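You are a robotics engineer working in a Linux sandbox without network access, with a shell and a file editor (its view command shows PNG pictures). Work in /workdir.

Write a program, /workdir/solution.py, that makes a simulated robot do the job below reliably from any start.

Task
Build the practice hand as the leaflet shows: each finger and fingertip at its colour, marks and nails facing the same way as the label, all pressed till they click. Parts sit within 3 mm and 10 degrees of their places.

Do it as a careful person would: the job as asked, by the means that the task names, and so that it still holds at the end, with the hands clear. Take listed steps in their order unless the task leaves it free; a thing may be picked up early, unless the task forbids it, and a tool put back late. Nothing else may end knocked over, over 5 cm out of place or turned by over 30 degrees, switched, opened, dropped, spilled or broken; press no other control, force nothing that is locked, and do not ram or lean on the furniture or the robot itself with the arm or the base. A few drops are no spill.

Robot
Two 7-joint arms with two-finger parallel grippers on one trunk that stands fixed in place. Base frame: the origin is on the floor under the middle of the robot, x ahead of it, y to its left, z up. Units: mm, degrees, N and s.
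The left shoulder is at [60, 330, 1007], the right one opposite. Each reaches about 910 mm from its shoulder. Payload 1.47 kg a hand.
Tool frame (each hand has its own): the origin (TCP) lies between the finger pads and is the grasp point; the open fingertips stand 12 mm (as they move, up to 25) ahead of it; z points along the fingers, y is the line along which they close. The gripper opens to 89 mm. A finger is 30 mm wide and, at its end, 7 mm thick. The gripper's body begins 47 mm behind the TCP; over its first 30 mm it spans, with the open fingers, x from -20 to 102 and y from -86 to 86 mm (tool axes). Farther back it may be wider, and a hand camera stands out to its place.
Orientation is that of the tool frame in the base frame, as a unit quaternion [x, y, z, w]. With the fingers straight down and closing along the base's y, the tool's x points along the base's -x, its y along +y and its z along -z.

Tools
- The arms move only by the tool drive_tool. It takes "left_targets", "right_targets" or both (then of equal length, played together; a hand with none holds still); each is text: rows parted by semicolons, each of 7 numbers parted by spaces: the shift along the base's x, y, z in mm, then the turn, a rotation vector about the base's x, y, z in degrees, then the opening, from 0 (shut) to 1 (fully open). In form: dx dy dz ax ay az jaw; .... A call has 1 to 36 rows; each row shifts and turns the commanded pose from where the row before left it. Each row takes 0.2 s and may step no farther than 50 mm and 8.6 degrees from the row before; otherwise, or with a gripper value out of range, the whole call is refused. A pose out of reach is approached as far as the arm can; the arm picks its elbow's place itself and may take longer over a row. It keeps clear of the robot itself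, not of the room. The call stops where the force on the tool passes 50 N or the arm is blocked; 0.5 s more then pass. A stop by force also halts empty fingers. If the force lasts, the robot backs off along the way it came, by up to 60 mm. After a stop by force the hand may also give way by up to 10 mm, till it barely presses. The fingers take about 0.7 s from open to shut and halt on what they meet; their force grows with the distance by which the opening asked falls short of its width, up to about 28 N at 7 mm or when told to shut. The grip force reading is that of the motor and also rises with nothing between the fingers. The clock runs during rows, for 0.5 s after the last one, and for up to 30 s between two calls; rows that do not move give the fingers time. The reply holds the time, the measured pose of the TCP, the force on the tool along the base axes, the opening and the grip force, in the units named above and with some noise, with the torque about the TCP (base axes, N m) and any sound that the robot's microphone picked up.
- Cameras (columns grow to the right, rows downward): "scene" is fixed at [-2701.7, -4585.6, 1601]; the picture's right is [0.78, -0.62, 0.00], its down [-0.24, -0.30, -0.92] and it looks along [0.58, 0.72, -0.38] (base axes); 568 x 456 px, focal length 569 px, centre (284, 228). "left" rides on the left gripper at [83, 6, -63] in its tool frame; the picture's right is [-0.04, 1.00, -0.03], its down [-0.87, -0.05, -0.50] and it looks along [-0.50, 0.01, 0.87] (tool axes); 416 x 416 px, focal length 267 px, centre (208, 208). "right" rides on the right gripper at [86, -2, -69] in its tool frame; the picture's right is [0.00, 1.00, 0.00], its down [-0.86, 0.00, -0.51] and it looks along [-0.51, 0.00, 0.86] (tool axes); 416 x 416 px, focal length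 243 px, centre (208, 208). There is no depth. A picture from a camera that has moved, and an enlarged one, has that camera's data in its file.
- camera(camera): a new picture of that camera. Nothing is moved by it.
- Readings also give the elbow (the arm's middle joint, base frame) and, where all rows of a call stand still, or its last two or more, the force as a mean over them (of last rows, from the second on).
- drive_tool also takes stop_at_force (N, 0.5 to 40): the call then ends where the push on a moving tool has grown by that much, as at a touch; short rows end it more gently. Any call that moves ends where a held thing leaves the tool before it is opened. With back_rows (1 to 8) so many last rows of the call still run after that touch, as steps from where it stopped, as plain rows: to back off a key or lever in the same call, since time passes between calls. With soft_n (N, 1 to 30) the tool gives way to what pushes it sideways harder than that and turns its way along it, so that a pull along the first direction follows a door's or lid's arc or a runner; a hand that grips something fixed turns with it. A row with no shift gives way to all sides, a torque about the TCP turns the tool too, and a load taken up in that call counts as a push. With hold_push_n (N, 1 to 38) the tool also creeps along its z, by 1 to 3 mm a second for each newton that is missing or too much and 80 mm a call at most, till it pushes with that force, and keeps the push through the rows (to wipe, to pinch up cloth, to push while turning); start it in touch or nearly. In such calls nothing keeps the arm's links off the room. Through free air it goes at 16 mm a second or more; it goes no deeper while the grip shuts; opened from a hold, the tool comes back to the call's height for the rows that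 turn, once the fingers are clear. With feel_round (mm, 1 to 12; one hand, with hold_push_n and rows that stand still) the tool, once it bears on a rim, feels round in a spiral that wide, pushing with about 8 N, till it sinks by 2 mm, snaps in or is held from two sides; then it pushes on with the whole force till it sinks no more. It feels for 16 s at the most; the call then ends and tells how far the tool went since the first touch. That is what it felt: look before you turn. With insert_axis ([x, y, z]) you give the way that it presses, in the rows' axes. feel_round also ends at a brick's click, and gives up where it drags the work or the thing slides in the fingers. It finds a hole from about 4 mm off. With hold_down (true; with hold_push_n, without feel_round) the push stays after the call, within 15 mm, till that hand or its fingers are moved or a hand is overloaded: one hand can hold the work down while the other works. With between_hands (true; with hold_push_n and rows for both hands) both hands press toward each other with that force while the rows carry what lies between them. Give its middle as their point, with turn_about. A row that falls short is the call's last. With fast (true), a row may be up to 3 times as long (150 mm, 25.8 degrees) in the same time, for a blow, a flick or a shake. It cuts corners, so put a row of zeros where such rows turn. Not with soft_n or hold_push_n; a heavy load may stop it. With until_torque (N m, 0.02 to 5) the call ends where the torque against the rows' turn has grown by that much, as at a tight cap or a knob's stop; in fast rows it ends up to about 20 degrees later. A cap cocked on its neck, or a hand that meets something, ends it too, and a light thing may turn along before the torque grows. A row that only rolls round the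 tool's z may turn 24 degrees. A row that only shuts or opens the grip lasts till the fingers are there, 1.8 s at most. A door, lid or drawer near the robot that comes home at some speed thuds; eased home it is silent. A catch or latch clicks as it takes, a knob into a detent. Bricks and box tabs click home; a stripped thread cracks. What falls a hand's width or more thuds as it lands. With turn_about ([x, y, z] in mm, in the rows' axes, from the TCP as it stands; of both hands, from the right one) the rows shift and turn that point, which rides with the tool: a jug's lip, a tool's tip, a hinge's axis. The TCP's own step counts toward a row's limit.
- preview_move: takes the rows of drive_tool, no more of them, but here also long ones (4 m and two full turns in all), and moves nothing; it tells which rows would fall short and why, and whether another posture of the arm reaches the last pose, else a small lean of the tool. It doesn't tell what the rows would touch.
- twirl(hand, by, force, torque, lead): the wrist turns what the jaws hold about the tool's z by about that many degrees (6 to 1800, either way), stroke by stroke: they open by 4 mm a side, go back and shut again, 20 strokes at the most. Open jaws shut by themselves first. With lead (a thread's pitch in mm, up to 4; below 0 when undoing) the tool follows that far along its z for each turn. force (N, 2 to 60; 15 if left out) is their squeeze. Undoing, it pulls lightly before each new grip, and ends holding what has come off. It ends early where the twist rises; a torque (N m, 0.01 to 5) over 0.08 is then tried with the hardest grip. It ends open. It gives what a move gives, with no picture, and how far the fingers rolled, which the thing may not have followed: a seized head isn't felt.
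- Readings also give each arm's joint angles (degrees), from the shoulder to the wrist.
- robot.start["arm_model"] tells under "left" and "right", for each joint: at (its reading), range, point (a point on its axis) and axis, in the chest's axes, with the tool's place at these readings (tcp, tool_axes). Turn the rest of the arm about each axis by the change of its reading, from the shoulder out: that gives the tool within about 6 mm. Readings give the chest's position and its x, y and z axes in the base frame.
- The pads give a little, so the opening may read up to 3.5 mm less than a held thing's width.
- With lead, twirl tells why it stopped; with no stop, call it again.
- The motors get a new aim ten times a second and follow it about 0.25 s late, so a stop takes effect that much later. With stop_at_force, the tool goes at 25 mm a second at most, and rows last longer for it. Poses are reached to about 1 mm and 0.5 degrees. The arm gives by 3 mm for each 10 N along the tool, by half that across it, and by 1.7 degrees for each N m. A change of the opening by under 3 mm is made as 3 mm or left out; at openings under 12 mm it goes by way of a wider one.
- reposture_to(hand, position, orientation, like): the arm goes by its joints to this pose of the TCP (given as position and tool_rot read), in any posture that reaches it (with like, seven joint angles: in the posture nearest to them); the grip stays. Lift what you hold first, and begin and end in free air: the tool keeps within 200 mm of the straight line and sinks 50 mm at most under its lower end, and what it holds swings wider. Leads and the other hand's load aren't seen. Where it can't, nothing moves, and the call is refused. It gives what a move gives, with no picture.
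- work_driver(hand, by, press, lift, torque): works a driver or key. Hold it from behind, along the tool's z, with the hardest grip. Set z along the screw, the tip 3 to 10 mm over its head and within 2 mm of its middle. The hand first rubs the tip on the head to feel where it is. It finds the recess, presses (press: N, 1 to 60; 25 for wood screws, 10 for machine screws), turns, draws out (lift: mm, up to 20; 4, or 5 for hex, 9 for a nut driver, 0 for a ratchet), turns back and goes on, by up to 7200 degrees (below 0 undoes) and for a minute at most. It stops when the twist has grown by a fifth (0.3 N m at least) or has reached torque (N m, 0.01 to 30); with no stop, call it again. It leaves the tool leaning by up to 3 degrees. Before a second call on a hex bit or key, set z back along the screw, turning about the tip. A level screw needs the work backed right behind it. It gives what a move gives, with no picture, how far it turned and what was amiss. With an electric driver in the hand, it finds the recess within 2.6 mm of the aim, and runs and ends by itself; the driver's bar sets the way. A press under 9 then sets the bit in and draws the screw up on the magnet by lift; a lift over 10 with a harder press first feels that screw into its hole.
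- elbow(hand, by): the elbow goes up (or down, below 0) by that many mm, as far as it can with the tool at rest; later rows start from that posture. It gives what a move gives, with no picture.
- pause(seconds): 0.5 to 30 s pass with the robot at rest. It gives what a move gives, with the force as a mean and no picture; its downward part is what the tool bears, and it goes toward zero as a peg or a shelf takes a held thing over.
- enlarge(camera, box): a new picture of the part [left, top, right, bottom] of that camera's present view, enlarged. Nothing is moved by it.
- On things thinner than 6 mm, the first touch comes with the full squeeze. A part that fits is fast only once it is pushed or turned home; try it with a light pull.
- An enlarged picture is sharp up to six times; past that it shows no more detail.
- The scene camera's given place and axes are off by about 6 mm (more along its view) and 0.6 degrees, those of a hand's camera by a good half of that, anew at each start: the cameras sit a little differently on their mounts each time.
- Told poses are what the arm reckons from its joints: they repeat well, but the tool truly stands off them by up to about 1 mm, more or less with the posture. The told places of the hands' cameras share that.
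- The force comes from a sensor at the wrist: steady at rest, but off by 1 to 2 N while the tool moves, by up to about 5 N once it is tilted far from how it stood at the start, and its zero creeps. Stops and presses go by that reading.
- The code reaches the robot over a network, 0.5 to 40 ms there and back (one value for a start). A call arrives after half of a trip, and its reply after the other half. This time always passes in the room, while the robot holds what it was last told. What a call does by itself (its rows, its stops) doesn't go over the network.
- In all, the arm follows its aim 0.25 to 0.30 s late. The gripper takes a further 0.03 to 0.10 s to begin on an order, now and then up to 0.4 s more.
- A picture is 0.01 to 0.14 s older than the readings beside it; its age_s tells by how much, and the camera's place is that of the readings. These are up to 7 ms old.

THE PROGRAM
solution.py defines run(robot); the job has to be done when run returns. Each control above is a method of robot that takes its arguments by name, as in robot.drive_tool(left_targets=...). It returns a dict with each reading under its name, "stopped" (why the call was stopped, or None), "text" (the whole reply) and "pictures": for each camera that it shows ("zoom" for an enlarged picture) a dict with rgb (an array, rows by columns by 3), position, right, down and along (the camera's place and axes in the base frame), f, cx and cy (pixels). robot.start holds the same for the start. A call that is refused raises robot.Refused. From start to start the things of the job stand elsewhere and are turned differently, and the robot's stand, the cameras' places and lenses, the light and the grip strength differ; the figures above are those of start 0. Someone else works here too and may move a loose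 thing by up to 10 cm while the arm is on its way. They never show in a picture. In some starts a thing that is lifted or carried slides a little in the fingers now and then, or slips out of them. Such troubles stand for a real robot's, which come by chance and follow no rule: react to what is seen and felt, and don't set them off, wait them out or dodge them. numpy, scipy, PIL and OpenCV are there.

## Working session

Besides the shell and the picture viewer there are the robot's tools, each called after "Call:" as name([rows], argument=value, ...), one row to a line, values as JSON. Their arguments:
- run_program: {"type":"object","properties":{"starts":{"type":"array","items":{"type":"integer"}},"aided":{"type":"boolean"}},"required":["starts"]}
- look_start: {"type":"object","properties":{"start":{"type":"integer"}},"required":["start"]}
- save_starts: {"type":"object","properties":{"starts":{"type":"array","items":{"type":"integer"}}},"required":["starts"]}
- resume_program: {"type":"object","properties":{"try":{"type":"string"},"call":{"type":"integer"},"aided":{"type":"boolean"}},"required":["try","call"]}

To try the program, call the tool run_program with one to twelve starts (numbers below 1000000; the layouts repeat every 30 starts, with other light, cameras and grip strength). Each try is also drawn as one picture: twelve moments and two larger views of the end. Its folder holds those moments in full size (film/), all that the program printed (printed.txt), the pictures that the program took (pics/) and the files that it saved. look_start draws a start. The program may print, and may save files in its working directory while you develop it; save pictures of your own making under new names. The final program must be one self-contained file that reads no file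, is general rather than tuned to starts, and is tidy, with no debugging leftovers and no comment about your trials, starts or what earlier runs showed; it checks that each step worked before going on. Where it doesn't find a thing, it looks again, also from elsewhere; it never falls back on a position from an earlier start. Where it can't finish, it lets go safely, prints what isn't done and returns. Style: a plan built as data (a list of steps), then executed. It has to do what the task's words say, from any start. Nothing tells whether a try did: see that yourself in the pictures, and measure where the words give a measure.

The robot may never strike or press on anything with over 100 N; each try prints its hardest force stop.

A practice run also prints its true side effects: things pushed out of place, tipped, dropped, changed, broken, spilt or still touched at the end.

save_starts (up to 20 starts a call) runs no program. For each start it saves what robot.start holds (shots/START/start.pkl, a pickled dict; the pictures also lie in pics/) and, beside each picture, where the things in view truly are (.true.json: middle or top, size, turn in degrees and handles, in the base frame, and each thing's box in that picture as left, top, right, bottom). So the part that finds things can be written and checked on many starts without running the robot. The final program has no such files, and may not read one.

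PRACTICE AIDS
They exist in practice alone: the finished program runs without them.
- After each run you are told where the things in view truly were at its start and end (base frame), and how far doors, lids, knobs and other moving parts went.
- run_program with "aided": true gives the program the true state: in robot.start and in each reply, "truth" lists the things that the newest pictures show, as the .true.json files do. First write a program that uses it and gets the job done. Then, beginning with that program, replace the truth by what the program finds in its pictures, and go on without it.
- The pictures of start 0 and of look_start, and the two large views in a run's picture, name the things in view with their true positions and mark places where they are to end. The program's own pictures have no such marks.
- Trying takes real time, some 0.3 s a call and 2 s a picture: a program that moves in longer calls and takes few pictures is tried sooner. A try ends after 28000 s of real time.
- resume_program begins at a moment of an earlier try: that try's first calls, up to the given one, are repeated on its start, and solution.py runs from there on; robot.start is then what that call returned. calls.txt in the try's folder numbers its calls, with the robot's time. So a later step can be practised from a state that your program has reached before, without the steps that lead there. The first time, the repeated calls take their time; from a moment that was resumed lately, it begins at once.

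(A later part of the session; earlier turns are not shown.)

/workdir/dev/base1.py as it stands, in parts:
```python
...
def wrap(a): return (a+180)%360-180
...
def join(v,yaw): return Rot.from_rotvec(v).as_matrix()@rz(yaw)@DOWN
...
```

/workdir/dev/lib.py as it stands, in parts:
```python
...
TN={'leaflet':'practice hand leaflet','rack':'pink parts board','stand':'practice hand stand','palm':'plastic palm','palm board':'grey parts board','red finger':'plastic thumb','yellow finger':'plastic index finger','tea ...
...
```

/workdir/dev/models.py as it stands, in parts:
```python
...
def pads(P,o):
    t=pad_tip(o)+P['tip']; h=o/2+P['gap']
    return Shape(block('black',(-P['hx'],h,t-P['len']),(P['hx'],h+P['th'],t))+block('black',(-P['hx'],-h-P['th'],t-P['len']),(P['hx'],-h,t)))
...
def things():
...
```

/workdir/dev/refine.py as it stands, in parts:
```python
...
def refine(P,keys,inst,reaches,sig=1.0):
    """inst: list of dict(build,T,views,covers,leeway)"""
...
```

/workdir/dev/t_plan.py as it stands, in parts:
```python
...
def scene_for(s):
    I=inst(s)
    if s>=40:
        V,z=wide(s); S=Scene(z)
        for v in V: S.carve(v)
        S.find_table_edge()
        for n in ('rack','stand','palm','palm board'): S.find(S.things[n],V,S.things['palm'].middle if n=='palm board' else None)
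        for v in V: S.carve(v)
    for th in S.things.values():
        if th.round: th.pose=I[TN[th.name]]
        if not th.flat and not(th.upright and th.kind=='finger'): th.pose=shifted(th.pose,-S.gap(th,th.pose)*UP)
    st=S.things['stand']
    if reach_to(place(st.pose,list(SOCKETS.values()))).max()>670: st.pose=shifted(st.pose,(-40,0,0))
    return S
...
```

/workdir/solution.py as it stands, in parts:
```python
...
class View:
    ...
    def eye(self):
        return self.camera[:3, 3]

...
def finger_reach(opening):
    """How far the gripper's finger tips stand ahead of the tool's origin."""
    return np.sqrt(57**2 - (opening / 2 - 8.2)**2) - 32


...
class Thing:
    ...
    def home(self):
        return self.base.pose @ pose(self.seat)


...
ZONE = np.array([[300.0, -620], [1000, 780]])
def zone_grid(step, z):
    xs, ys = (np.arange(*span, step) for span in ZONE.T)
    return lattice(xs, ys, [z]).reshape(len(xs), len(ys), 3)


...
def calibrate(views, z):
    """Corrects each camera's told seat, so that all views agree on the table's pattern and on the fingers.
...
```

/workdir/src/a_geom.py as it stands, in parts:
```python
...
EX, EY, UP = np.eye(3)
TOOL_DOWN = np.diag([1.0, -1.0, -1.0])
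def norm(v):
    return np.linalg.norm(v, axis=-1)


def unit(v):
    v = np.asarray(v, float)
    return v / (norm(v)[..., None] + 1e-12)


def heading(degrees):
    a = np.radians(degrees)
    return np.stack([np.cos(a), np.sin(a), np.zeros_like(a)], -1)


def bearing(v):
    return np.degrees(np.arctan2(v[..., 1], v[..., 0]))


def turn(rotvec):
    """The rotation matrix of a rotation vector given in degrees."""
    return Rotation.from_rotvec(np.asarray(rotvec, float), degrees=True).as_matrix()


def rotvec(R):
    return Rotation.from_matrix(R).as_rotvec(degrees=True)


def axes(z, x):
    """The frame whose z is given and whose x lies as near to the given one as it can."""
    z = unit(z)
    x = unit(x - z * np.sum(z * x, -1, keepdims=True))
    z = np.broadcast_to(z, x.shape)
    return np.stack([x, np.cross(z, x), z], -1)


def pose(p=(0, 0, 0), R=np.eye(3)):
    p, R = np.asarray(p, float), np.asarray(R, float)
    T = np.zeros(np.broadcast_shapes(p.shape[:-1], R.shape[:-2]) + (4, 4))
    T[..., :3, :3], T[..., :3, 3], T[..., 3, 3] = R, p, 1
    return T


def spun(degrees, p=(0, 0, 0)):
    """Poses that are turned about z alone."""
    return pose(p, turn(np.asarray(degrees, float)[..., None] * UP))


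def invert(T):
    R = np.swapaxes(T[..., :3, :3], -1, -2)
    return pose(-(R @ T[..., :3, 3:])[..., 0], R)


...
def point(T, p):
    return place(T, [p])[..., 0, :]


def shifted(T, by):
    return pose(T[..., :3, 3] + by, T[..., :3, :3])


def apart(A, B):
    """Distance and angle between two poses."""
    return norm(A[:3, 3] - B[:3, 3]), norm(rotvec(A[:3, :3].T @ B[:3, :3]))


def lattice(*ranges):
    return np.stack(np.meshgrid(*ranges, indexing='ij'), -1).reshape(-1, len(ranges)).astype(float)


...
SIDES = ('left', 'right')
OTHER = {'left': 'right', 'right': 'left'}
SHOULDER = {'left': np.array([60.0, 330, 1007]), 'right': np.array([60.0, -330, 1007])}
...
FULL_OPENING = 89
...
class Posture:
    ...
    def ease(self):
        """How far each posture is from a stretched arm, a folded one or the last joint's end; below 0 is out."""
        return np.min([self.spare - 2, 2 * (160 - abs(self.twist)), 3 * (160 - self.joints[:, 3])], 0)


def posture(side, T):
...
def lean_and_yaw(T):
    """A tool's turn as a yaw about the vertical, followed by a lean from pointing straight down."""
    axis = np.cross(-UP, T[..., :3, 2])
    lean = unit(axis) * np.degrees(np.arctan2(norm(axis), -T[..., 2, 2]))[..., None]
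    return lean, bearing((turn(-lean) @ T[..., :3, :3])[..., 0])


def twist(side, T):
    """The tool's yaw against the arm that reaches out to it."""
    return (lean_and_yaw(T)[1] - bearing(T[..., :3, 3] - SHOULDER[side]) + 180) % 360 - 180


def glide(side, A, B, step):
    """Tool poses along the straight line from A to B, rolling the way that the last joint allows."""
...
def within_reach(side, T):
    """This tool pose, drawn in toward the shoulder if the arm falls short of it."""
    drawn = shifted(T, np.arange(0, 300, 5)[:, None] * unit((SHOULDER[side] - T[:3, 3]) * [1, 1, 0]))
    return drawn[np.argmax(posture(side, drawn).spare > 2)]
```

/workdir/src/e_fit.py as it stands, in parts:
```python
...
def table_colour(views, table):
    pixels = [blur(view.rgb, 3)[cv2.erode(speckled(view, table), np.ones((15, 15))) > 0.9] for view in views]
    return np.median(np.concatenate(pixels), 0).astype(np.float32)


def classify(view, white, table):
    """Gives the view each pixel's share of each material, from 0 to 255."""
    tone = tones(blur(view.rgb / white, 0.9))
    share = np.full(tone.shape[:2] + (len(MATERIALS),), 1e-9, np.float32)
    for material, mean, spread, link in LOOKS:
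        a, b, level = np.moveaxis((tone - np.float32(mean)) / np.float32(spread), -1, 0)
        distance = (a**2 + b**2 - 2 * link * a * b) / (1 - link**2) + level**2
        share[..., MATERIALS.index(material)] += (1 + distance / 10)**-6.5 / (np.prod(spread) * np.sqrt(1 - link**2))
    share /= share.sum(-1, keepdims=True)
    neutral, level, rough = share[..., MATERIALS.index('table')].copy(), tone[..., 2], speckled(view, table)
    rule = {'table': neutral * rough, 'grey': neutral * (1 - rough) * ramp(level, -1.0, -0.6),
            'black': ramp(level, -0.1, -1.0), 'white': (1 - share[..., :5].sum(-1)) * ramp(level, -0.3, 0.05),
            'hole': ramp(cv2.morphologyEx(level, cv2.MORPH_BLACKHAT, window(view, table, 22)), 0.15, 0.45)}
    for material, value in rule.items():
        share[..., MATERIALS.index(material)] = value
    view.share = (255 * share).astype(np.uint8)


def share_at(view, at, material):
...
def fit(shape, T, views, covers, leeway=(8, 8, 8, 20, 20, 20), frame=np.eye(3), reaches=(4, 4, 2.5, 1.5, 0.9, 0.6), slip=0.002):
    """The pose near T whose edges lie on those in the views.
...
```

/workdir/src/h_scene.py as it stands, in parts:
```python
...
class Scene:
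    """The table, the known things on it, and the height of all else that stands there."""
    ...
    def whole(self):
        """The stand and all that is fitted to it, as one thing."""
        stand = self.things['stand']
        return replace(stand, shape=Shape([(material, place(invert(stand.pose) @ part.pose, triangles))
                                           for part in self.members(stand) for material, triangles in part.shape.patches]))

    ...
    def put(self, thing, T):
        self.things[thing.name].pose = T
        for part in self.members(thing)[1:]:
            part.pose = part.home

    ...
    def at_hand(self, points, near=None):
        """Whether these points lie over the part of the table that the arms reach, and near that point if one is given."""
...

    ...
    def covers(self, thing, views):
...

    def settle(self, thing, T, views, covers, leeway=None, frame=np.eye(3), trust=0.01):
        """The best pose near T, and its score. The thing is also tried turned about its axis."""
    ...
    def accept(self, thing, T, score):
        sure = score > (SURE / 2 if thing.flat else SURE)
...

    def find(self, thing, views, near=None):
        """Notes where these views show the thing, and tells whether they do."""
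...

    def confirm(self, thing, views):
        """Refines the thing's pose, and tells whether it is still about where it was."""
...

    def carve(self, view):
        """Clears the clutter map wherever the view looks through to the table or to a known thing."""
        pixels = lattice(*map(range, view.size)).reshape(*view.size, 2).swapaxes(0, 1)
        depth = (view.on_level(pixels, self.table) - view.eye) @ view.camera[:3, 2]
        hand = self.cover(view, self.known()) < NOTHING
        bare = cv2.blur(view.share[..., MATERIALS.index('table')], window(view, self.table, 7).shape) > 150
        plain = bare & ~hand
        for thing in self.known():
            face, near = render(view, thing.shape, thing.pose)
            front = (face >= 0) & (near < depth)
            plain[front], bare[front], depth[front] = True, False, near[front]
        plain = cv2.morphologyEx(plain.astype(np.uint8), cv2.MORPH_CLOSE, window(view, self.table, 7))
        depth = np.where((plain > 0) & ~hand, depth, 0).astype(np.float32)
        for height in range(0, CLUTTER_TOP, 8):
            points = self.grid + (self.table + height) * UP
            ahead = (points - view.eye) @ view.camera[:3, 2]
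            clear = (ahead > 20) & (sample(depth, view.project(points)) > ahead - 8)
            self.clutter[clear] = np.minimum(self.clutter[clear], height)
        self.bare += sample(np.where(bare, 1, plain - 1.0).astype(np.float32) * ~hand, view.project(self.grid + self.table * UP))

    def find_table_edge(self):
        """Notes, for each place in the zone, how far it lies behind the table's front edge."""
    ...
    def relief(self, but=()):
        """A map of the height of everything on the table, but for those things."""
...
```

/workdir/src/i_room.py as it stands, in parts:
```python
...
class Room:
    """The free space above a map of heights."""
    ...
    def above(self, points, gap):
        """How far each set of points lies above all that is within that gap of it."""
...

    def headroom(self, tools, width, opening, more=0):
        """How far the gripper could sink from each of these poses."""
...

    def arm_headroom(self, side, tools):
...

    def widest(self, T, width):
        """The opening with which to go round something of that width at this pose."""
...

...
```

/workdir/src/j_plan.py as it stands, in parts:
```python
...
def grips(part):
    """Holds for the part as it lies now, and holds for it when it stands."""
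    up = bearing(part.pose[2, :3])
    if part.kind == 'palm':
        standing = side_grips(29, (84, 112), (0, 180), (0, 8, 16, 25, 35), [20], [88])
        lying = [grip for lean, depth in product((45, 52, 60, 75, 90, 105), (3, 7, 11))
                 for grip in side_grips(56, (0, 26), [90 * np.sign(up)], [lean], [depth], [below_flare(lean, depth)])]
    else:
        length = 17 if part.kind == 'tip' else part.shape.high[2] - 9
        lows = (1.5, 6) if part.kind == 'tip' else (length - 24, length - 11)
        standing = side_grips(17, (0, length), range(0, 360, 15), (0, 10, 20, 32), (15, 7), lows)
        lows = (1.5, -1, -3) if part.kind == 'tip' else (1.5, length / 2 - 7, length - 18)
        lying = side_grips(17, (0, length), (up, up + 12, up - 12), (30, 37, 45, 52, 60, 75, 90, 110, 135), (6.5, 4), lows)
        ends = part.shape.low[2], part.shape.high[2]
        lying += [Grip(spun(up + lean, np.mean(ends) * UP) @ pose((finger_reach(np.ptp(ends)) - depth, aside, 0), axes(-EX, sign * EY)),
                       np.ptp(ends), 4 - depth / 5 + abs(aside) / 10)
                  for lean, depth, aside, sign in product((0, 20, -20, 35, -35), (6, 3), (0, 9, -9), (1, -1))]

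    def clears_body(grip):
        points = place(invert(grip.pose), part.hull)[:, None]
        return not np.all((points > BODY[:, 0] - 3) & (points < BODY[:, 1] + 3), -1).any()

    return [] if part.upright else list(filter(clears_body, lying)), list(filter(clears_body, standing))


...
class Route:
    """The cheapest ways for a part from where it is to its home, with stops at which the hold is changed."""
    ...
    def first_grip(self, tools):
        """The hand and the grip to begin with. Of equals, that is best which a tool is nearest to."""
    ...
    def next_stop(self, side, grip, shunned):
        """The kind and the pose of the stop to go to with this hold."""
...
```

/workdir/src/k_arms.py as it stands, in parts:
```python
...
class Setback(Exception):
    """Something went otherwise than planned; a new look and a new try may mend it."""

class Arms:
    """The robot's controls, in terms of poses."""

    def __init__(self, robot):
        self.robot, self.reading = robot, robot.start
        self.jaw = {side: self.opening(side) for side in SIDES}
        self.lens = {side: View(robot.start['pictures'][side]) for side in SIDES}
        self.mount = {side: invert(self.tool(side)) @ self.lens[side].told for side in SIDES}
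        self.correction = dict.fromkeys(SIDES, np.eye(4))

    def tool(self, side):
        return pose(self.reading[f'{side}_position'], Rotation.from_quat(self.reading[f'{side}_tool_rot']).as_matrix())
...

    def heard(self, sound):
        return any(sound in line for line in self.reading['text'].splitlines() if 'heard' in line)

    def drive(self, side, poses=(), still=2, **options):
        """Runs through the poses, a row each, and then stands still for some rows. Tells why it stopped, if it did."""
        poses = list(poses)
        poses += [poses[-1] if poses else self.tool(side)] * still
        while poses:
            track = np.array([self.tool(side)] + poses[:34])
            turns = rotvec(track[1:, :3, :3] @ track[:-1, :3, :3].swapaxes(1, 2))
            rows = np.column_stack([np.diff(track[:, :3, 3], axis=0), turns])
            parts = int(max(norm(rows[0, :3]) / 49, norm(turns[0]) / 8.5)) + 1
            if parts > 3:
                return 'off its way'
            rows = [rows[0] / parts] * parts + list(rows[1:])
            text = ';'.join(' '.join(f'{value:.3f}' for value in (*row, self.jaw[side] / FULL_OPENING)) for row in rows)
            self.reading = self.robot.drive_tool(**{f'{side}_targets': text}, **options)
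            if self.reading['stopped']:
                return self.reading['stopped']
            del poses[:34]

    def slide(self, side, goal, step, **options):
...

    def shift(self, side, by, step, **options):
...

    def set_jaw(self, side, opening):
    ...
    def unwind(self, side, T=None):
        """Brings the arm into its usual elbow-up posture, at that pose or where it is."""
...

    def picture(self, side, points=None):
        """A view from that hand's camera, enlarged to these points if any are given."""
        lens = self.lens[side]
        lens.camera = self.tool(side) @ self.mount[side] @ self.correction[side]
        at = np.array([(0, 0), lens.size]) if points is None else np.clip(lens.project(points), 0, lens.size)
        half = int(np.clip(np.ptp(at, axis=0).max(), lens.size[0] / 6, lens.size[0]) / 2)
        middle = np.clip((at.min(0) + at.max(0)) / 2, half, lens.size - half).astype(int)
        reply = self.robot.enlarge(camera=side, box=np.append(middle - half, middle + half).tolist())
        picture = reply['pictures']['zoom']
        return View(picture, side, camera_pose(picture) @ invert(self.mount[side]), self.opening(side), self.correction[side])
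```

View /workdir/pics/m.png

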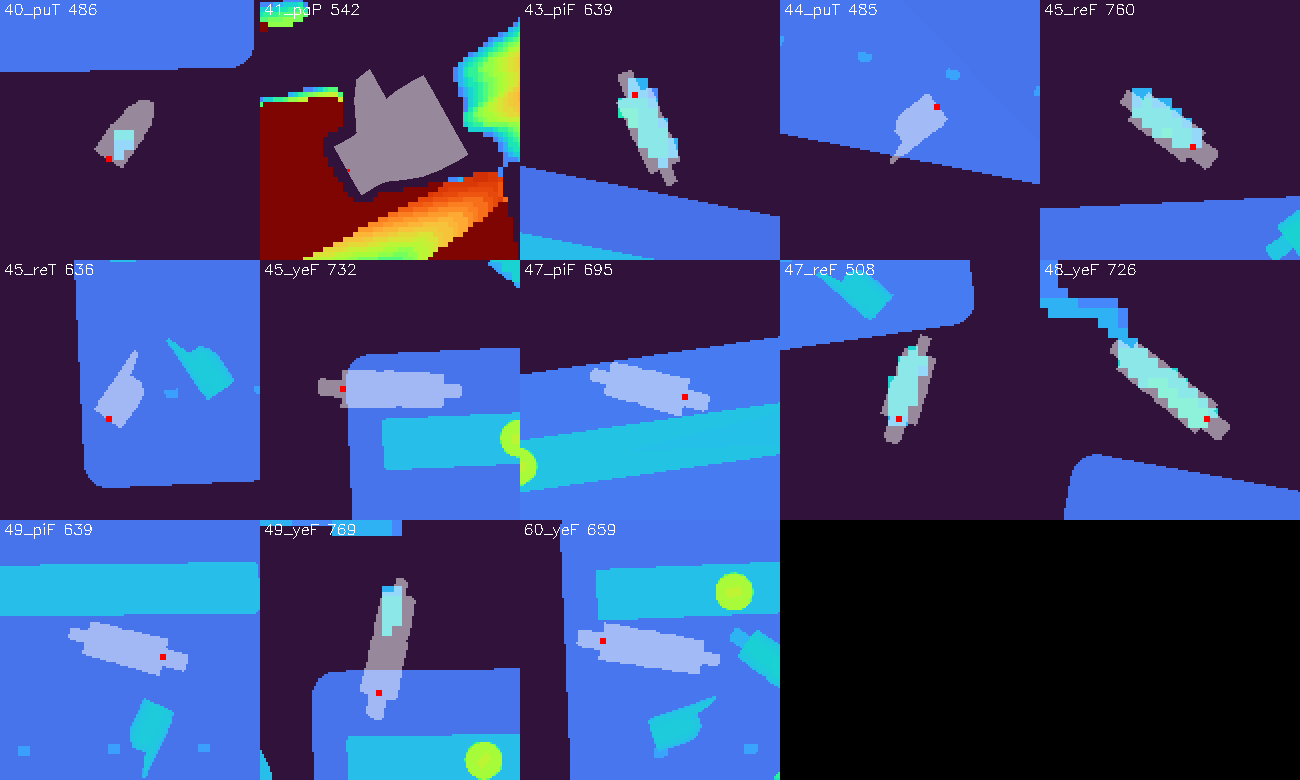

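```bash
cd /workdir; python3 - <<'EOF'
p='src/j_plan.py'; s=open(p).read()
s=s.replace("lows = (1.5, -1, -3) if part.kind == 'tip' else (1.5, length / 2 - 7, length - 18)","lows = (-21, 1.5, length - 8) + ((-1, -3) if part.kind == 'tip' else (length / 2 - 7, length - 18))")
open(p,'w').write(s)
p='dev/t_plan.py'; s=open(p).read()
s=s.replace("th.pose=I[TN[th.name]]","S.accept(th,I[TN[th.name]],1)")
open(p,'w').write(s)
p='src/k_arms.py'; s=open(p).read()
s=s.replace('''    def heard(self, sound):
        return any(sound in line for line in self.reading['text'].splitlines() if 'heard' in line)

''','')
s=s.replace("        self.correction = dict.fromkeys(SIDES, np.eye(4))\n","        self.correction = dict.fromkeys(SIDES, np.eye(4))\n        self.clicks = 0\n")
s=s.replace("""            if self.reading['stopped']:
""","""            self.clicks += any('heard' in line and 'snap' in line for line in self.reading['text'].splitlines())
            if self.reading['stopped']:
""")
s=s.replace('''    def picture(self''','''    def aimed(self, side, target, distance, azimuth, tilt, yaw):
        """The tool's pose from which its camera has the target in the open part of its picture."""
        sight = heading(azimuth) * np.sin(np.radians(tilt)) - UP * np.cos(np.radians(tilt))
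        R = axes(sight, heading(yaw)) @ axes(self.mount[side][:3, :3] @ (0, -0.21, 1), EX).T
        return pose(target - sight * distance - R @ self.mount[side][:3, 3], R)

    def picture(self''')
open(p,'w').write(s)
EOF
cat > src/l_look.py <<'EOF'


# ---------------------------------------------------------------- getting about and looking

ROUGH_TABLE = 760
PARKED = {side: pose((330, 420 * np.sign(SHOULDER[side][1]), 1120), TOOL_DOWN) for side in SIDES}
# Views over all that the arms reach: x and y looked at, distance, bearing and tilt of the look, yaw of the tool.
LOOKOUTS = {'left': [(660, 40, 440, -45, 18, 45), (620, 200, 440, -100, 12, -95),
                     (680, 330, 450, 60, 20, 0), (660, 400, 440, 0, 10, 70)],
            'right': [(660, -300, 350, 60, 18, 0), (680, -130, 350, -60, 18, 75),
                      (660, -20, 350, 45, 18, -60), (640, -220, 350, 0, 5, -30)]}


@dataclass
class Hold:
    """A part in a hand, and the kinds of stop that it failed to get into with this grip."""
    side: str
    grip: Grip
    shunned: tuple = ()


def around(centre, radius):
    return centre + radius * unit(lattice(*[(-1, 0, 1)] * 3))


class Explorer:
    """Moves one arm at a time clear of everything, and keeps the scene up to date."""

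    def __init__(self, robot):
        self.arms = Arms(robot)
        self.scene = self.hold = self.busy = None
        self.white = {}

    def survey(self):
        arms, views = self.arms, []
        for side in SIDES:
            arms.jaw[side] = FULL_OPENING
            arms.shift(side, (PARKED[side] - arms.tool(side))[2, 3] * UP, 40)
            arms.unwind(side, PARKED[side])
            arms.slide(side, PARKED[side], 40)
        for side in SIDES:
            own = []
            for x, y, *look in LOOKOUTS[side]:
                arms.slide(side, within_reach(side, arms.aimed(side, np.array([x, y, ROUGH_TABLE]), *look)), 40)
                own.append(arms.picture(side))
            arms.slide(side, PARKED[side], 40)
            self.white[side] = table_colour(own, ROUGH_TABLE)
            views += [classified(view, self.white[side], ROUGH_TABLE) for view in own]
        arms.correction, table = calibrate(views, ROUGH_TABLE)
        self.scene = Scene(table)
        self.scene.take_in(views)

    def load(self, side):
        """Points on what that hand holds, in the tool's frame."""
        if self.hold and self.hold.side == side:
            return place(invert(self.hold.grip.pose), self.scene.held.shape.corners[::7, 0])
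        return np.zeros((1, 3))

    def travel(self, side, goal, room=None):
        """Takes the tool over everything to that pose, once the other arm is out of the way."""
        arms, room = self.arms, room or Room(self.scene.relief())
        if self.busy == OTHER[side]:
            self.travel(self.busy, PARKED[self.busy], room)
            arms.unwind(self.busy)
        self.busy, goal = side, within_reach(side, goal)
        start, opening = arms.tool(side), arms.opening(side)
        openings = sorted([opening, opening if self.hold else arms.jaw[side]])
        ways = [room.way(side, [start, *vias, goal], openings, self.load(side)) for vias in ([], [drawn_in(side, start), drawn_in(side, goal)])]
        way = max(ways, key=lambda way: min(posture(side, way).ease().min(), -3))
        stopped = arms.drive(side, [*glide(side, start, way[0], 20), *(T for A, B in zip([way[0], *way], way) for T in glide(side, A, B, 30)),
                                    way[-1], *glide(side, way[-1], goal, 10)])
        self.check_hold()
        if stopped or max(apart(arms.tool(side), goal)) > 12:
            raise Setback(f'the {side} arm did not get there ({stopped})')

    def check_hold(self):
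        if self.hold and self.arms.opening(self.hold.side) < self.hold.grip.width - 6:
            raise Setback(f'the {self.scene.held.name} is no longer in the grip')

    def look(self, side, points):
        view = classified(self.arms.picture(side, points), self.white[side], self.scene.table)
        if self.hold:
            view.load = [replace(self.scene.held, pose=view.tool @ invert(self.hold.grip.pose))]
        return view

    def look_around(self, centre, radius, count, tilt=27):
        """Views of a place from several sides."""
        side = self.hold.side if self.hold else min(SIDES, key=lambda side: norm(centre - SHOULDER[side]) - 60 * (side == self.busy))
        azimuth, yaw, distance = lattice(range(0, 360, 20), range(0, 360, 20), (280, 360, 440)).T
        tools, room = self.arms.aimed(side, centre, distance[:, None], azimuth, tilt, yaw), Room(self.scene.relief())
        eyes = point(tools, self.arms.mount[side][:3, 3])
        sights = eyes[:, None] + (centre - eyes)[:, None] * np.linspace(0, 0.6, 25)[:, None]
        clear = np.min([posture(side, tools).ease(), room.headroom(tools, FULL_OPENING, FULL_OPENING, 11) - 25,
                        room.arm_headroom(side, tools), room.above(place(tools, self.load(side)), 14) - 20, room.above(sights, 14)], 0)
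        cost, views = 10 * np.maximum(-clear, 0) + norm(lean_and_yaw(tools)[0]) + distance / 3, []
        if not self.hold:
            self.arms.jaw[side] = FULL_OPENING
        for _ in range(count):
            k = np.argmin(cost + abs(twist(side, tools) - twist(side, self.arms.tool(side))) / 5)
            self.travel(side, tools[k], room)
            views.append(self.look(side, around(centre, radius)))
            cost += 2 * np.maximum(100 - abs((azimuth - azimuth[k] + 180) % 360 - 180), 0)
        return views

    def hunt(self, thing, centre):
        """Looks for a thing around a point, and then all over the table."""
        scene = self.scene
        places = zone_grid(170, scene.table).reshape(-1, 3)
        places = sorted(places[scene.at_hand(places)], key=lambda place: norm(place - centre))
        for place in [np.append(centre[:2], scene.table)] + places:
            with suppress(Setback):
                if scene.find(thing, self.look_around(place, 110 + thing.shape.radius, 3)):
                    return
        raise Lost(f'the {thing.name} is nowhere to be seen')

    def find_parts(self):
        scene = self.scene
        rack = scene.things['rack']
        for thing in rack, scene.things['stand'], scene.things['palm']:
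            if thing.pose is None:
                self.hunt(thing, np.append(ZONE.mean(0), scene.table))
        views = [view for x in (-105, 105) for view in self.look_around(point(rack.pose, (x, 0, 0)), 155, 3)]
        parts = [thing for thing in scene.things.values() if thing.round]
        for part in parts + parts:
            scene.find(part, views)
        scene.confirm(rack, views)
        for part in parts:
            if part.pose is None:
                with suppress(Lost):
                    self.hunt(part, rack.middle)
EOF
cat > src/m_build.py <<'EOF'


# ---------------------------------------------------------------- taking, inserting and pressing

TRIES = 16


class Builder(Explorer):

    def fit_part(self, name):
        """Brings a part to its place and presses it home, coming back from setbacks."""
        part, setbacks = self.scene.things[name], 0
        if not part.base.fitted:
            raise Lost(f'the {part.base.name} is not in place')
        if part.pose is None:
            self.hunt(part, part.home[:3, 3])
        for _ in range(TRIES):
            try:
                if not self.hold:
                    self.take(part, whim=setbacks / 2)
                self.deliver(part)
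            except Setback as setback:
                print(f'{name}: {setback}')
                setbacks += 1
                self.recover()
            if part.fitted:
                return
        raise Lost(f'the {name} would not go home')

    def recover(self):
        """Gets the busy hand clear, and finds what has left its grip."""
        side = self.busy
        self.arms.shift(side, 30 * UP, 5, stop_at_force=15)
        try:
            self.check_hold()
        except Setback:
            part, self.scene.held, self.hold = self.scene.held, None, None
            part.pose = None
            self.hunt(part, self.arms.tool(side)[:3, 3])

    def take(self, part, whim):
        arms, scene = self.arms, self.scene
        side, grip, room = self.line_up(part, whim)
        T = part.pose @ grip.pose
        arms.set_jaw(side, room.widest(T, grip.width))
        self.lower_round(side, T, grip, room)
        if not 0.6 * grip.width < arms.set_jaw(side, 0) < grip.width + 6:
            arms.set_jaw(side, room.widest(T, grip.width))
            raise Setback('the grip missed it')
        scene.held, self.hold = part, Hold(side, replace(grip, width=arms.opening(side)))
        arms.shift(side, 15 * UP, 4, still=0)
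        arms.shift(side, 25 * UP, 10)
        self.check_hold()
        self.measure(self.look(side, place(arms.tool(side), self.load(side) * 1.2)))

    def line_up(self, part, whim):
        """Hovers over the part till a fresh look bears out the chosen grip."""
        arms, scene, seen = self.arms, self.scene, False
        for _ in range(6):
            route = Route(scene, part, 0 if seen else whim)
            side, grip = route.first_grip({side: arms.tool(side) for side in SIDES})
            T = part.pose @ grip.pose
            top = place(part.pose, part.hull)[:, 2].max() - point(T, 25 * UP)[2]
            hover = within_reach(side, shifted(T, (top + 20 + part.shape.radius / 2) * UP))
            if seen and side == self.busy and max(apart(arms.tool(side), hover)) < 25:
                arms.slide(side, hover, 5, stop_at_force=6)
                return side, grip, route.room
            arms.jaw[side] = min(grip.width + 40, FULL_OPENING)
            self.travel(side, hover)
            view = self.look(side, around(part.middle, part.shape.radius + 22))
            seen = scene.confirm(part, [view])
            if not seen:
                centre, part.pose = part.middle, None
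                self.hunt(part, centre)
        raise Setback('it does not keep still')

    def lower_round(self, side, T, grip, room):
        """Lowers the open pads round a part. Where they are to end just over the ground, they feel for it."""
        arms = self.arms
        gap = room.headroom(T, grip.width, grip.width + 5) + (finger_reach(arms.jaw[side]) - finger_reach(grip.width)) * T[2, 2]
        touch = self.feel_down(side, T, beyond=gap + 2.5 if gap < 4 else 0)
        if touch is not None and touch + gap > 4:
            raise Setback('the pads met something on their way down')
        arms.slide(side, T if touch is None else shifted(T, (touch + gap) * UP), 2, still=1)

    def feel_down(self, side, T, beyond, slow=6):
        """Lowers the tool to that pose and so far beyond. Tells how high over the pose it touched, if it did."""
        arms, before = self.arms, self.arms.force(side)
        start = arms.tool(side)
        heights = np.minimum([30, slow, -beyond], start[2, 3] - T[2, 3])
        stops = [start, *shifted(T, heights[:, None] * UP)]
        if arms.drive(side, [P for A, B, step in zip(stops, stops[1:], (5, 5, 1.5)) for P in glide(side, A, B, step)], stop_at_force=3.5):
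            return arms.tool(side)[2, 3] - T[2, 3]

    def measure(self, view):
        """Notes how the held part truly sits in the pads."""
        scene, hold = self.scene, self.hold
        T = view.tool @ invert(hold.grip.pose)
        frame = axes(view.tool[:3, 1], T[:3, 2] + 0.01 * view.tool[:3, 0])
        leeway = (3, 3, 0.5, 15, 1, 8) if scene.held.round else (3, 4, 1.5, 4, 2, 8)
        T, score = scene.settle(scene.held, T, [view], scene.covers(scene.held, [view]), leeway, frame, trust=0.05)
        if score > 0.2:
            hold.grip = replace(hold.grip, pose=invert(T) @ view.tool)
            view.load[0].pose = T
        else:
            hold.shunned += ('home',)

    def deliver(self, part):
        """Takes the held part to its next stop."""
        route, rack = Route(self.scene, part), self.scene.things['rack']
        kind, stop = route.next_stop(self.hold.side, self.hold.grip, self.hold.shunned)
        if kind == 'home':
            clicks = self.arms.clicks
            self.insert(self.scene.whole(), part.base, pose(part.seat))
            self.press(clicks)
            self.let_go(part.home)
            part.fitted = self.arms.clicks > clicks
            if not part.fitted:
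                raise Setback('it did not click')
        elif kind == 'hole':
            seat = invert(rack.pose) @ stop
            self.insert(rack, rack, seat)
            self.let_go(rack.pose @ seat)
        else:
            self.set_down(stop)

    def set_down(self, stop):
        side = self.hold.side
        self.travel(side, shifted(stop @ self.hold.grip.pose, 30 * UP))
        self.measure(self.look(side, place(self.arms.tool(side), self.load(side) * 1.2)))
        touch = self.feel_down(side, stop @ self.hold.grip.pose, beyond=8, slow=10)
        self.check_hold()
        if touch is not None and touch > 12:
            self.scene.note_clutter(stop[:3, 3])
            raise Setback('its place is taken')
        self.let_go(stop)

    def insert(self, whole, base, seat):
        """Puts the held part into its seat on the base, as far as it goes without force."""
        arms, scene, hold, part = self.arms, self.scene, self.hold, self.scene.held

        def tool_at(height, by=np.eye(4)):
            return shifted(base.pose @ seat @ by @ hold.grip.pose, height * UP)

        self.travel(hold.side, tool_at(part.depth + 60))
        planned = tool_at(0)
        afar = self.look(hold.side, around(point(base.pose, seat[:3, 3]), 110))
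        if not scene.confirm(whole, [afar]):
            self.hunt(whole, whole.middle)
        if max(apart(planned, tool_at(0))) > 8:
            raise Setback(f'the {whole.name} has moved')
        self.travel(hold.side, tool_at(part.depth + 12))
        for spin in (0, 0, 5, -5, 10, -10):
            mouth = point(base.pose, seat[:3, 3])
            near = self.look(hold.side, np.vstack([around(mouth, 30 if part.round else 65), place(arms.tool(hold.side), self.load(hold.side))]))
            self.measure(near)
            scene.refine(whole, base, [near, afar])
            by = spun(spin)
            arms.slide(hold.side, tool_at(part.depth + 5, by), 3, stop_at_force=6)
            touch = self.feel_down(hold.side, tool_at(0, by), beyond=2, slow=30)
            if touch is not None and touch > part.depth / 2:
                arms.drive(hold.side, still=14, hold_push_n=7, soft_n=1, insert_axis=[0, 0, -1])
            self.check_hold()
            if (arms.tool(hold.side) - tool_at(0))[2, 3] < part.depth / 2:
                return
            arms.shift(hold.side, 10 * UP, 3)
        hold.shunned += ('hole' if base is whole else 'home',)
        raise Setback('it would not go in')

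    def press(self, clicks):
        for force in (16, 25, 32, 38):
            if self.arms.clicks == clicks:
                self.arms.drive(self.hold.side, still=12, hold_push_n=force, soft_n=2, insert_axis=[0, 0, -1])

    def let_go(self, T):
        """Leaves the held part at that pose, and draws the hand clear of it."""
        arms, scene, part, side = self.arms, self.scene, self.scene.held, self.hold.side
        tool = arms.tool(side)
        arms.set_jaw(side, Room(scene.relief()).widest(tool, self.hold.grip.width))
        part.pose, scene.held, self.hold = T, None, None
        if part.kind == 'palm':
            arms.shift(side, -60 * tool[:3, 2], 10, still=1)
        else:
            arms.shift(side, (place(T, part.hull)[:, 2].max() + 15 - point(tool, 25 * UP)[2]) * UP, 10, still=1)

    def withdraw(self):
        """Puts down what is still held, and takes the hands clear."""
        with suppress(Setback):
            if self.hold:
                self.set_down(self.scene.held.pose)
        with suppress(Setback):
            if self.busy:
                self.travel(self.busy, PARKED[self.busy])


# ---------------------------------------------------------------- the job

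ORDER = ('teal', 'yellow', 'red', 'pink', 'purple')
PLAN = [(Builder.survey,), (Builder.find_parts,), (Builder.fit_part, 'palm'),
        *((Builder.fit_part, f'{colour} {kind}') for kind in ('finger', 'tip') for colour in ORDER)]


def run(robot):
    builder = Builder(robot)
    for number, (step, *arguments) in enumerate(PLAN):
        try:
            step(builder, *arguments)
        except (Lost, Setback) as trouble:
            print(f'Stopped: {trouble}. Not done:', ', '.join(' '.join([step.__name__, *rest]) for step, *rest in PLAN[number:]))
            break
    builder.withdraw()
EOF
python3 - <<'EOF'
p='/workdir/src/k_arms.py'; s=open(p).read()
s=s.replace('''class Arms:''','''class Lost(Exception):
    """The job cannot go on."""


class Arms:''')
open(p,'w').write(s)
p='/workdir/src/e_fit.py'; s=open(p).read()
s=s.replace("def classify(","def classified(").replace("Gives the view each pixel's","The view, with each pixel's").replace("    view.share = (255 * share).astype(np.uint8)\n","    view.share = (255 * share).astype(np.uint8)\n    return view\n")
open(p,'w').write(s)
p='/workdir/src/a_geom.py'; s=open(p).read()
s+='''

def drawn_in(side, T):
    """An easy pose near this one: higher, nearer the shoulder, and with the tool straight down."""
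    out = (T[:3, 3] - SHOULDER[side]) * [1, 1, 0]
    yaw = bearing(out) + np.clip(twist(side, T), -140, 140)
    return pose(T[:3, 3] + unit(out) * (np.clip(norm(out), 450, 620) - norm(out)) + 40 * UP, turn(yaw * UP) @ TOOL_DOWN)
'''
open(p,'w').write(s)
p='/workdir/src/h_scene.py'; s=open(p).read()
s=s.replace('''    def carve(self''','''    def refine(self, whole, base, views):
        """Refines the pose of a whole that has not moved, and then that of the base, which is a part of it."""
        self.put(whole, fit(whole.shape, self.things[whole.name].pose, views, self.covers(whole, views), (3, 3, 2, 0.3, 0.3, 3), reaches=(2.5, 1.5, 0.9, 0.6)))
        if not base.flat:
            base.pose = fit(base.shape, base.pose, views[:1], self.covers(base, views[:1]), (0.6, 0.6, 0.4, 0.5, 0.5, 1.5),
                            reaches=(1.5, 0.9, 0.6), slip=1e-4)

    def take_in(self, views):
        """Finds the table's edge, the big things and the clutter in the first, wide views."""
        for view in views:
            self.carve(view)
        self.find_table_edge()
        for name in 'rack', 'stand':
            self.find(self.things[name], views)
        if self.find(self.things['palm'], views):
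            self.find(self.things['palm board'], views, self.things['palm'].middle)
        for view in views:
            self.carve(view)

    def note_clutter(self, centre):
        here = norm((self.grid - centre)[..., :2]) < 15
        self.clutter[here] = np.maximum(self.clutter[here], 30)

    def carve(self''')
open(p,'w').write(s)
EOF
sed -i 's/classify(/classified(/' dev/lib.py
cat > dev/wrap.py <<'EOF'


# ================= DEV WRAPPER
import pickle, time, traceback, os
np.set_printoptions(precision=1,suppress=True,linewidth=200)
_L=open('log.txt','w'); _B=[None]; _N=[0,0]
def log(*a): print('%5.0f c%d'%(_B[0].arms.reading['t'],_N[1]),*a,file=_L,flush=True)
def _p(T): return 'None' if T is None else '%s z%s yaw%.0f'%(T[:3,3],(T[:3,2]*100).round().astype(int),bearing(T[:3,0]))
def _d(A,B): D=invert(A)@B; return 'd%s r%s'%(D[:3,3],rotvec(D[:3,:3]))
def _wrap(cls,name,after=None,before=None):
    f=getattr(cls,name)
    def g(self,*a,**k):
        b=before(self,*a,**k) if before else None
        r=f(self,*a,**k)
        if after: after(self,r,b,*a,**k)
        return r
    g.__name__=name; setattr(cls,name,g)
class _Count:
    def __init__(s,r): s.r=r; s.start=r.start; s.Refused=r.Refused
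    def __getattr__(s,n):
        def g(**k):
            r=getattr(s.r,n)(**k); _N[1]+=1
            h=[l for l in r['text'].splitlines() if 'heard' in l or 'reach' in l]
            if h: log('   !',str(h)[:200])
            return r
        return g
def _init(self,r,b,robot): _B[0]=self; self.arms.robot=_Count(robot)
_wrap(Explorer,'__init__',_init)
def _state():
    B=_B[0]; S=B.scene
    return dict(table=S.table,things={n:(t.pose,t.fitted) for n,t in S.things.items()},held=S.held and S.held.name,hold=B.hold and (B.hold.side,B.hold.grip.pose,B.hold.grip.width),
        clutter=S.clutter.astype(np.int16),inland=(S.inland[0,0],S.inland[100,0],S.inland[0,100]),white=B.white,correction=B.arms.correction,mount=B.arms.mount,busy=B.busy,call=_N[1],jaw=B.arms.jaw,
        lens={s:(v.f,v.centre) for s,v in B.arms.lens.items()})
def _pic(self,v,b,*a):
    _N[0]+=1; v.n=_N[0]
    d=dict(side=v.side,tool=v.tool,opening=v.opening,pic=dict(rgb=v.rgb,f=v.f,cx=v.centre[0]+.5,cy=v.centre[1]+.5,position=v.told[:3,3],along=v.told[:3,2],right=v.told[:3,0]))
    if _B[0].scene: d['state']=_state()
    pickle.dump(d,open('v%03d.pkl'%v.n,'wb'))
_wrap(Arms,'picture',_pic)
_wrap(Scene,'accept',lambda s,r,b,th,T,q: log('  see v%d'%_N[0],th.name,'%.2f'%q,'' if r else 'REJECTED',_d(b,T) if b is not None and T is not None else _p(T)),lambda s,th,T,q: th.pose)
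_wrap(Scene,'settle',lambda s,r,b,th,T,*a,**k: th is s.held and log('  inhand v%d %.2f'%(_N[0],r[1]),_d(T,r[0])))
_wrap(Scene,'refine',lambda s,r,b,w,base,v: log('  refine',base.name,_d(b,base.pose)),lambda s,w,base,v: base.pose)
def _lean(T): return 'lean %.0f'%norm(lean_and_yaw(T)[0])
_wrap(Route,'first_grip',lambda s,r,b,*a: log(' grip',r[0],'w%.0f'%r[1].width,_lean(s.stops[0]@r[1].pose),'twist %.0f'%twist(r[0],s.stops[0]@r[1].pose),'padend',point(r[1].pose,25*UP),'total %.1f'%(s.take[0]+s.onward).min()))
_wrap(Route,'next_stop',lambda s,r,b,side,g,*a: log(' next',r[0],_p(r[1]),_lean(r[1]@g.pose),'twist %.0f'%twist(side,r[1]@g.pose),'cam','low' if (r[1]@g.pose)[2,0]<0 else 'high'))
_wrap(Builder,'feel_down',lambda s,r,b,side,T,**k: log('  feel',None if r is None else round(r,1),k,'off',(s.arms.tool(side)-T)[:3,3],'F',s.arms.force(side)))
_wrap(Arms,'set_jaw',lambda s,r,b,side,o: log('  jaw %.0f -> %.1f'%(o,r),'F',s.force(side)))
_wrap(Arms,'drive',lambda s,r,b,side,*a,**k: ('hold_push_n' in k or r and 'stop_at_force' not in k) and log('  push',k.get('hold_push_n'),r or '','moved',(s.tool(side)-b)[:3,3],'%.1fdeg'%apart(b,s.tool(side))[1],'F',s.force(side),'op',s.opening(side)),lambda s,side,*a,**k: s.tool(side))
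_wrap(Explorer,'hunt',None,lambda s,th,c: log(' HUNT',th.name,c))
_wrap(Builder,'fit_part',lambda s,r,b,n: log('DONE',n),lambda s,n: (log('PART',n),pickle.dump(_state(),open('s_%s.pkl'%n.replace(' ','_'),'wb'))))
_wrap(Setback,'__init__',lambda s,r,b,m: log('SETBACK',m))
PLAN=[(getattr(Builder,f.__name__),*a) for f,*a in PLAN]
_run=run
def run(robot):
    t=time.time()
    try: _run(robot)
    except Exception: print(traceback.format_exc()[-900:])
    print('real %.0fs cpu %.0fs'%(time.time()-t,time.process_time()))
EOF
cat > dev/mk.sh <<'EOF'
#!/bin/bash
cd /workdir; cat src/*.py dev/wrap.py "$@" > solution.py; python3 -m pyflakes solution.py 2>/dev/null | head; python3 -c "import ast;ast.parse(open('/workdir/solution.py').read())"
EOF
chmod +x dev/mk.sh; dev/mk.sh; df -h /workdir | tail -1
```

```text
/dev/vda        252G  2.1G   80G   3% /
```

Call:
run_program(starts=[61], aided=true)

```text
start 61: the program ran to its end; ended at 1419 s after 574 calls; force stops 0; side effects: none; picture: runs/021_start61/film.png
truly, at the start (base frame, mm): practice hand stand middle [607.0, 75.0, 785.0], turned -157.0 degrees; plastic palm middle [572.0, 364.0, 784.0], turned -26.0 degrees; plastic thumb middle [515.0, -56.0, 776.0], turned 49.0 degrees; plastic index finger middle [657.0, -77.0, 776.0], turned -9.0 degrees; plastic long finger middle [643.0, -268.0, 809.0], turned -85.0 degrees; plastic ring finger middle [630.0, -119.0, 806.0], turned -92.0 degrees; plastic little finger middle [664.0, -154.0, 776.0], turned -151.0 degrees; red fingertip middle [583.0, -125.0, 776.0], turned 158.0 degrees; yellow fingertip middle [577.0, -291.0, 776.0], turned -130.0 degrees; teal fingertip middle [608.0, -264.0, 776.0], turned 124.0 degrees; purple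 fingertip middle [594.0, -85.0, 776.0], turned -1.0 degrees; pink fingertip middle [475.0, -227.0, 770.0], turned -177.0 degrees; pink parts board middle [594.0, -172.0, 771.0], turned -85.0 degrees; cotton pad middle [774.0, -314.0, 765.0], its own corners [[739.0, -292.0, 765.0], [749.0, -341.0, 765.0], [810.0, -336.0, 765.0], [799.0, -287.0, 765.0]], 100% lying open; cotton pad middle [774.0, -245.0, 765.0], its own corners [[743.0, -217.0, 765.0], [744.0, -266.0, 765.0], [805.0, -273.0, 765.0], [803.0, -223.0, 765.0]], 100% lying open; instrument tray middle [722.0, -483.0, 777.0], turned -36.0 degrees
truly, at the end (base frame, mm): practice hand stand middle [607.0, 75.0, 785.0], turned -157.0 degrees; plastic palm middle [622.0, 81.0, 842.0], turned -157.0 degrees; plastic thumb middle [669.0, 101.0, 869.0], turned -156.0 degrees; plastic index finger middle [639.0, 88.0, 921.0], turned -156.0 degrees; plastic long finger middle [618.0, 79.0, 926.0], turned -156.0 degrees; plastic ring finger middle [597.0, 70.0, 923.0], turned -156.0 degrees; plastic little finger middle [576.0, 61.0, 916.0], turned -156.0 degrees; red fingertip middle [583.0, -125.0, 776.0], turned 158.0 degrees; teal fingertip middle [629.0, 87.0, 975.0], turned -161.0 degrees; purple fingertip middle [595.0, -85.0, 776.0], turned -2.0 degrees; pink fingertip middle [475.0, -227.0, 770.0], turned -177.0 degrees; practice hand leaflet middle [579.0, 647.0, 894.0], turned -91.0 degrees
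truly, parts that move: acetone pump slides from 0 (shut) to 8 (open) mm: -0 at the start, -0 to -0 on the way, -0 at the end; pink curing lamp sixty second button slides from 0 (shut) to 3 (open) mm: -0 at the start, -0 to -0 on the way, -0 at the end; pink curing lamp ten second button slides from 0 (shut) to 3 (open) mm: -0 at the start, -0 to -0 on the way, -0 at the end; pink curing lamp thirty second button slides from 0 (shut) to 3 (open) mm: -0 at the start, -0 to -0 on the way, -0 at the end
teal tip: it did not click
teal tip: there is no way to get the teal tip from where it is to its place
teal tip: there is no way to get the teal tip from where it is to its place
teal tip: there is no way to get the teal tip from where it is to its place
teal tip: there is no way to get the teal tip from where it is to its place
teal tip: there is no way to get the teal tip from where it is to its place
teal tip: there is no way to get the teal tip from where it is to its place
teal tip: there is no way to get the teal tip from where it is to its place
teal tip: there is no way to get the teal tip from where it is to its place
teal tip: there is no way to get the teal tip from where it is to its place
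teal tip: there is no way to get the teal tip from where it is to its place
teal tip: there is no way to get the teal tip from where it is to its place
teal tip: there is no way to get the teal tip from where it is to its place
teal tip: there is no way to get the teal tip from where it is to its place
Stopped: the teal tip would not go home. Not done: fit_part teal tip, fit_part yellow tip, fit_part red tip, fit_part pink tip, fit_part purple tip
real 1190s cpu 154s
```

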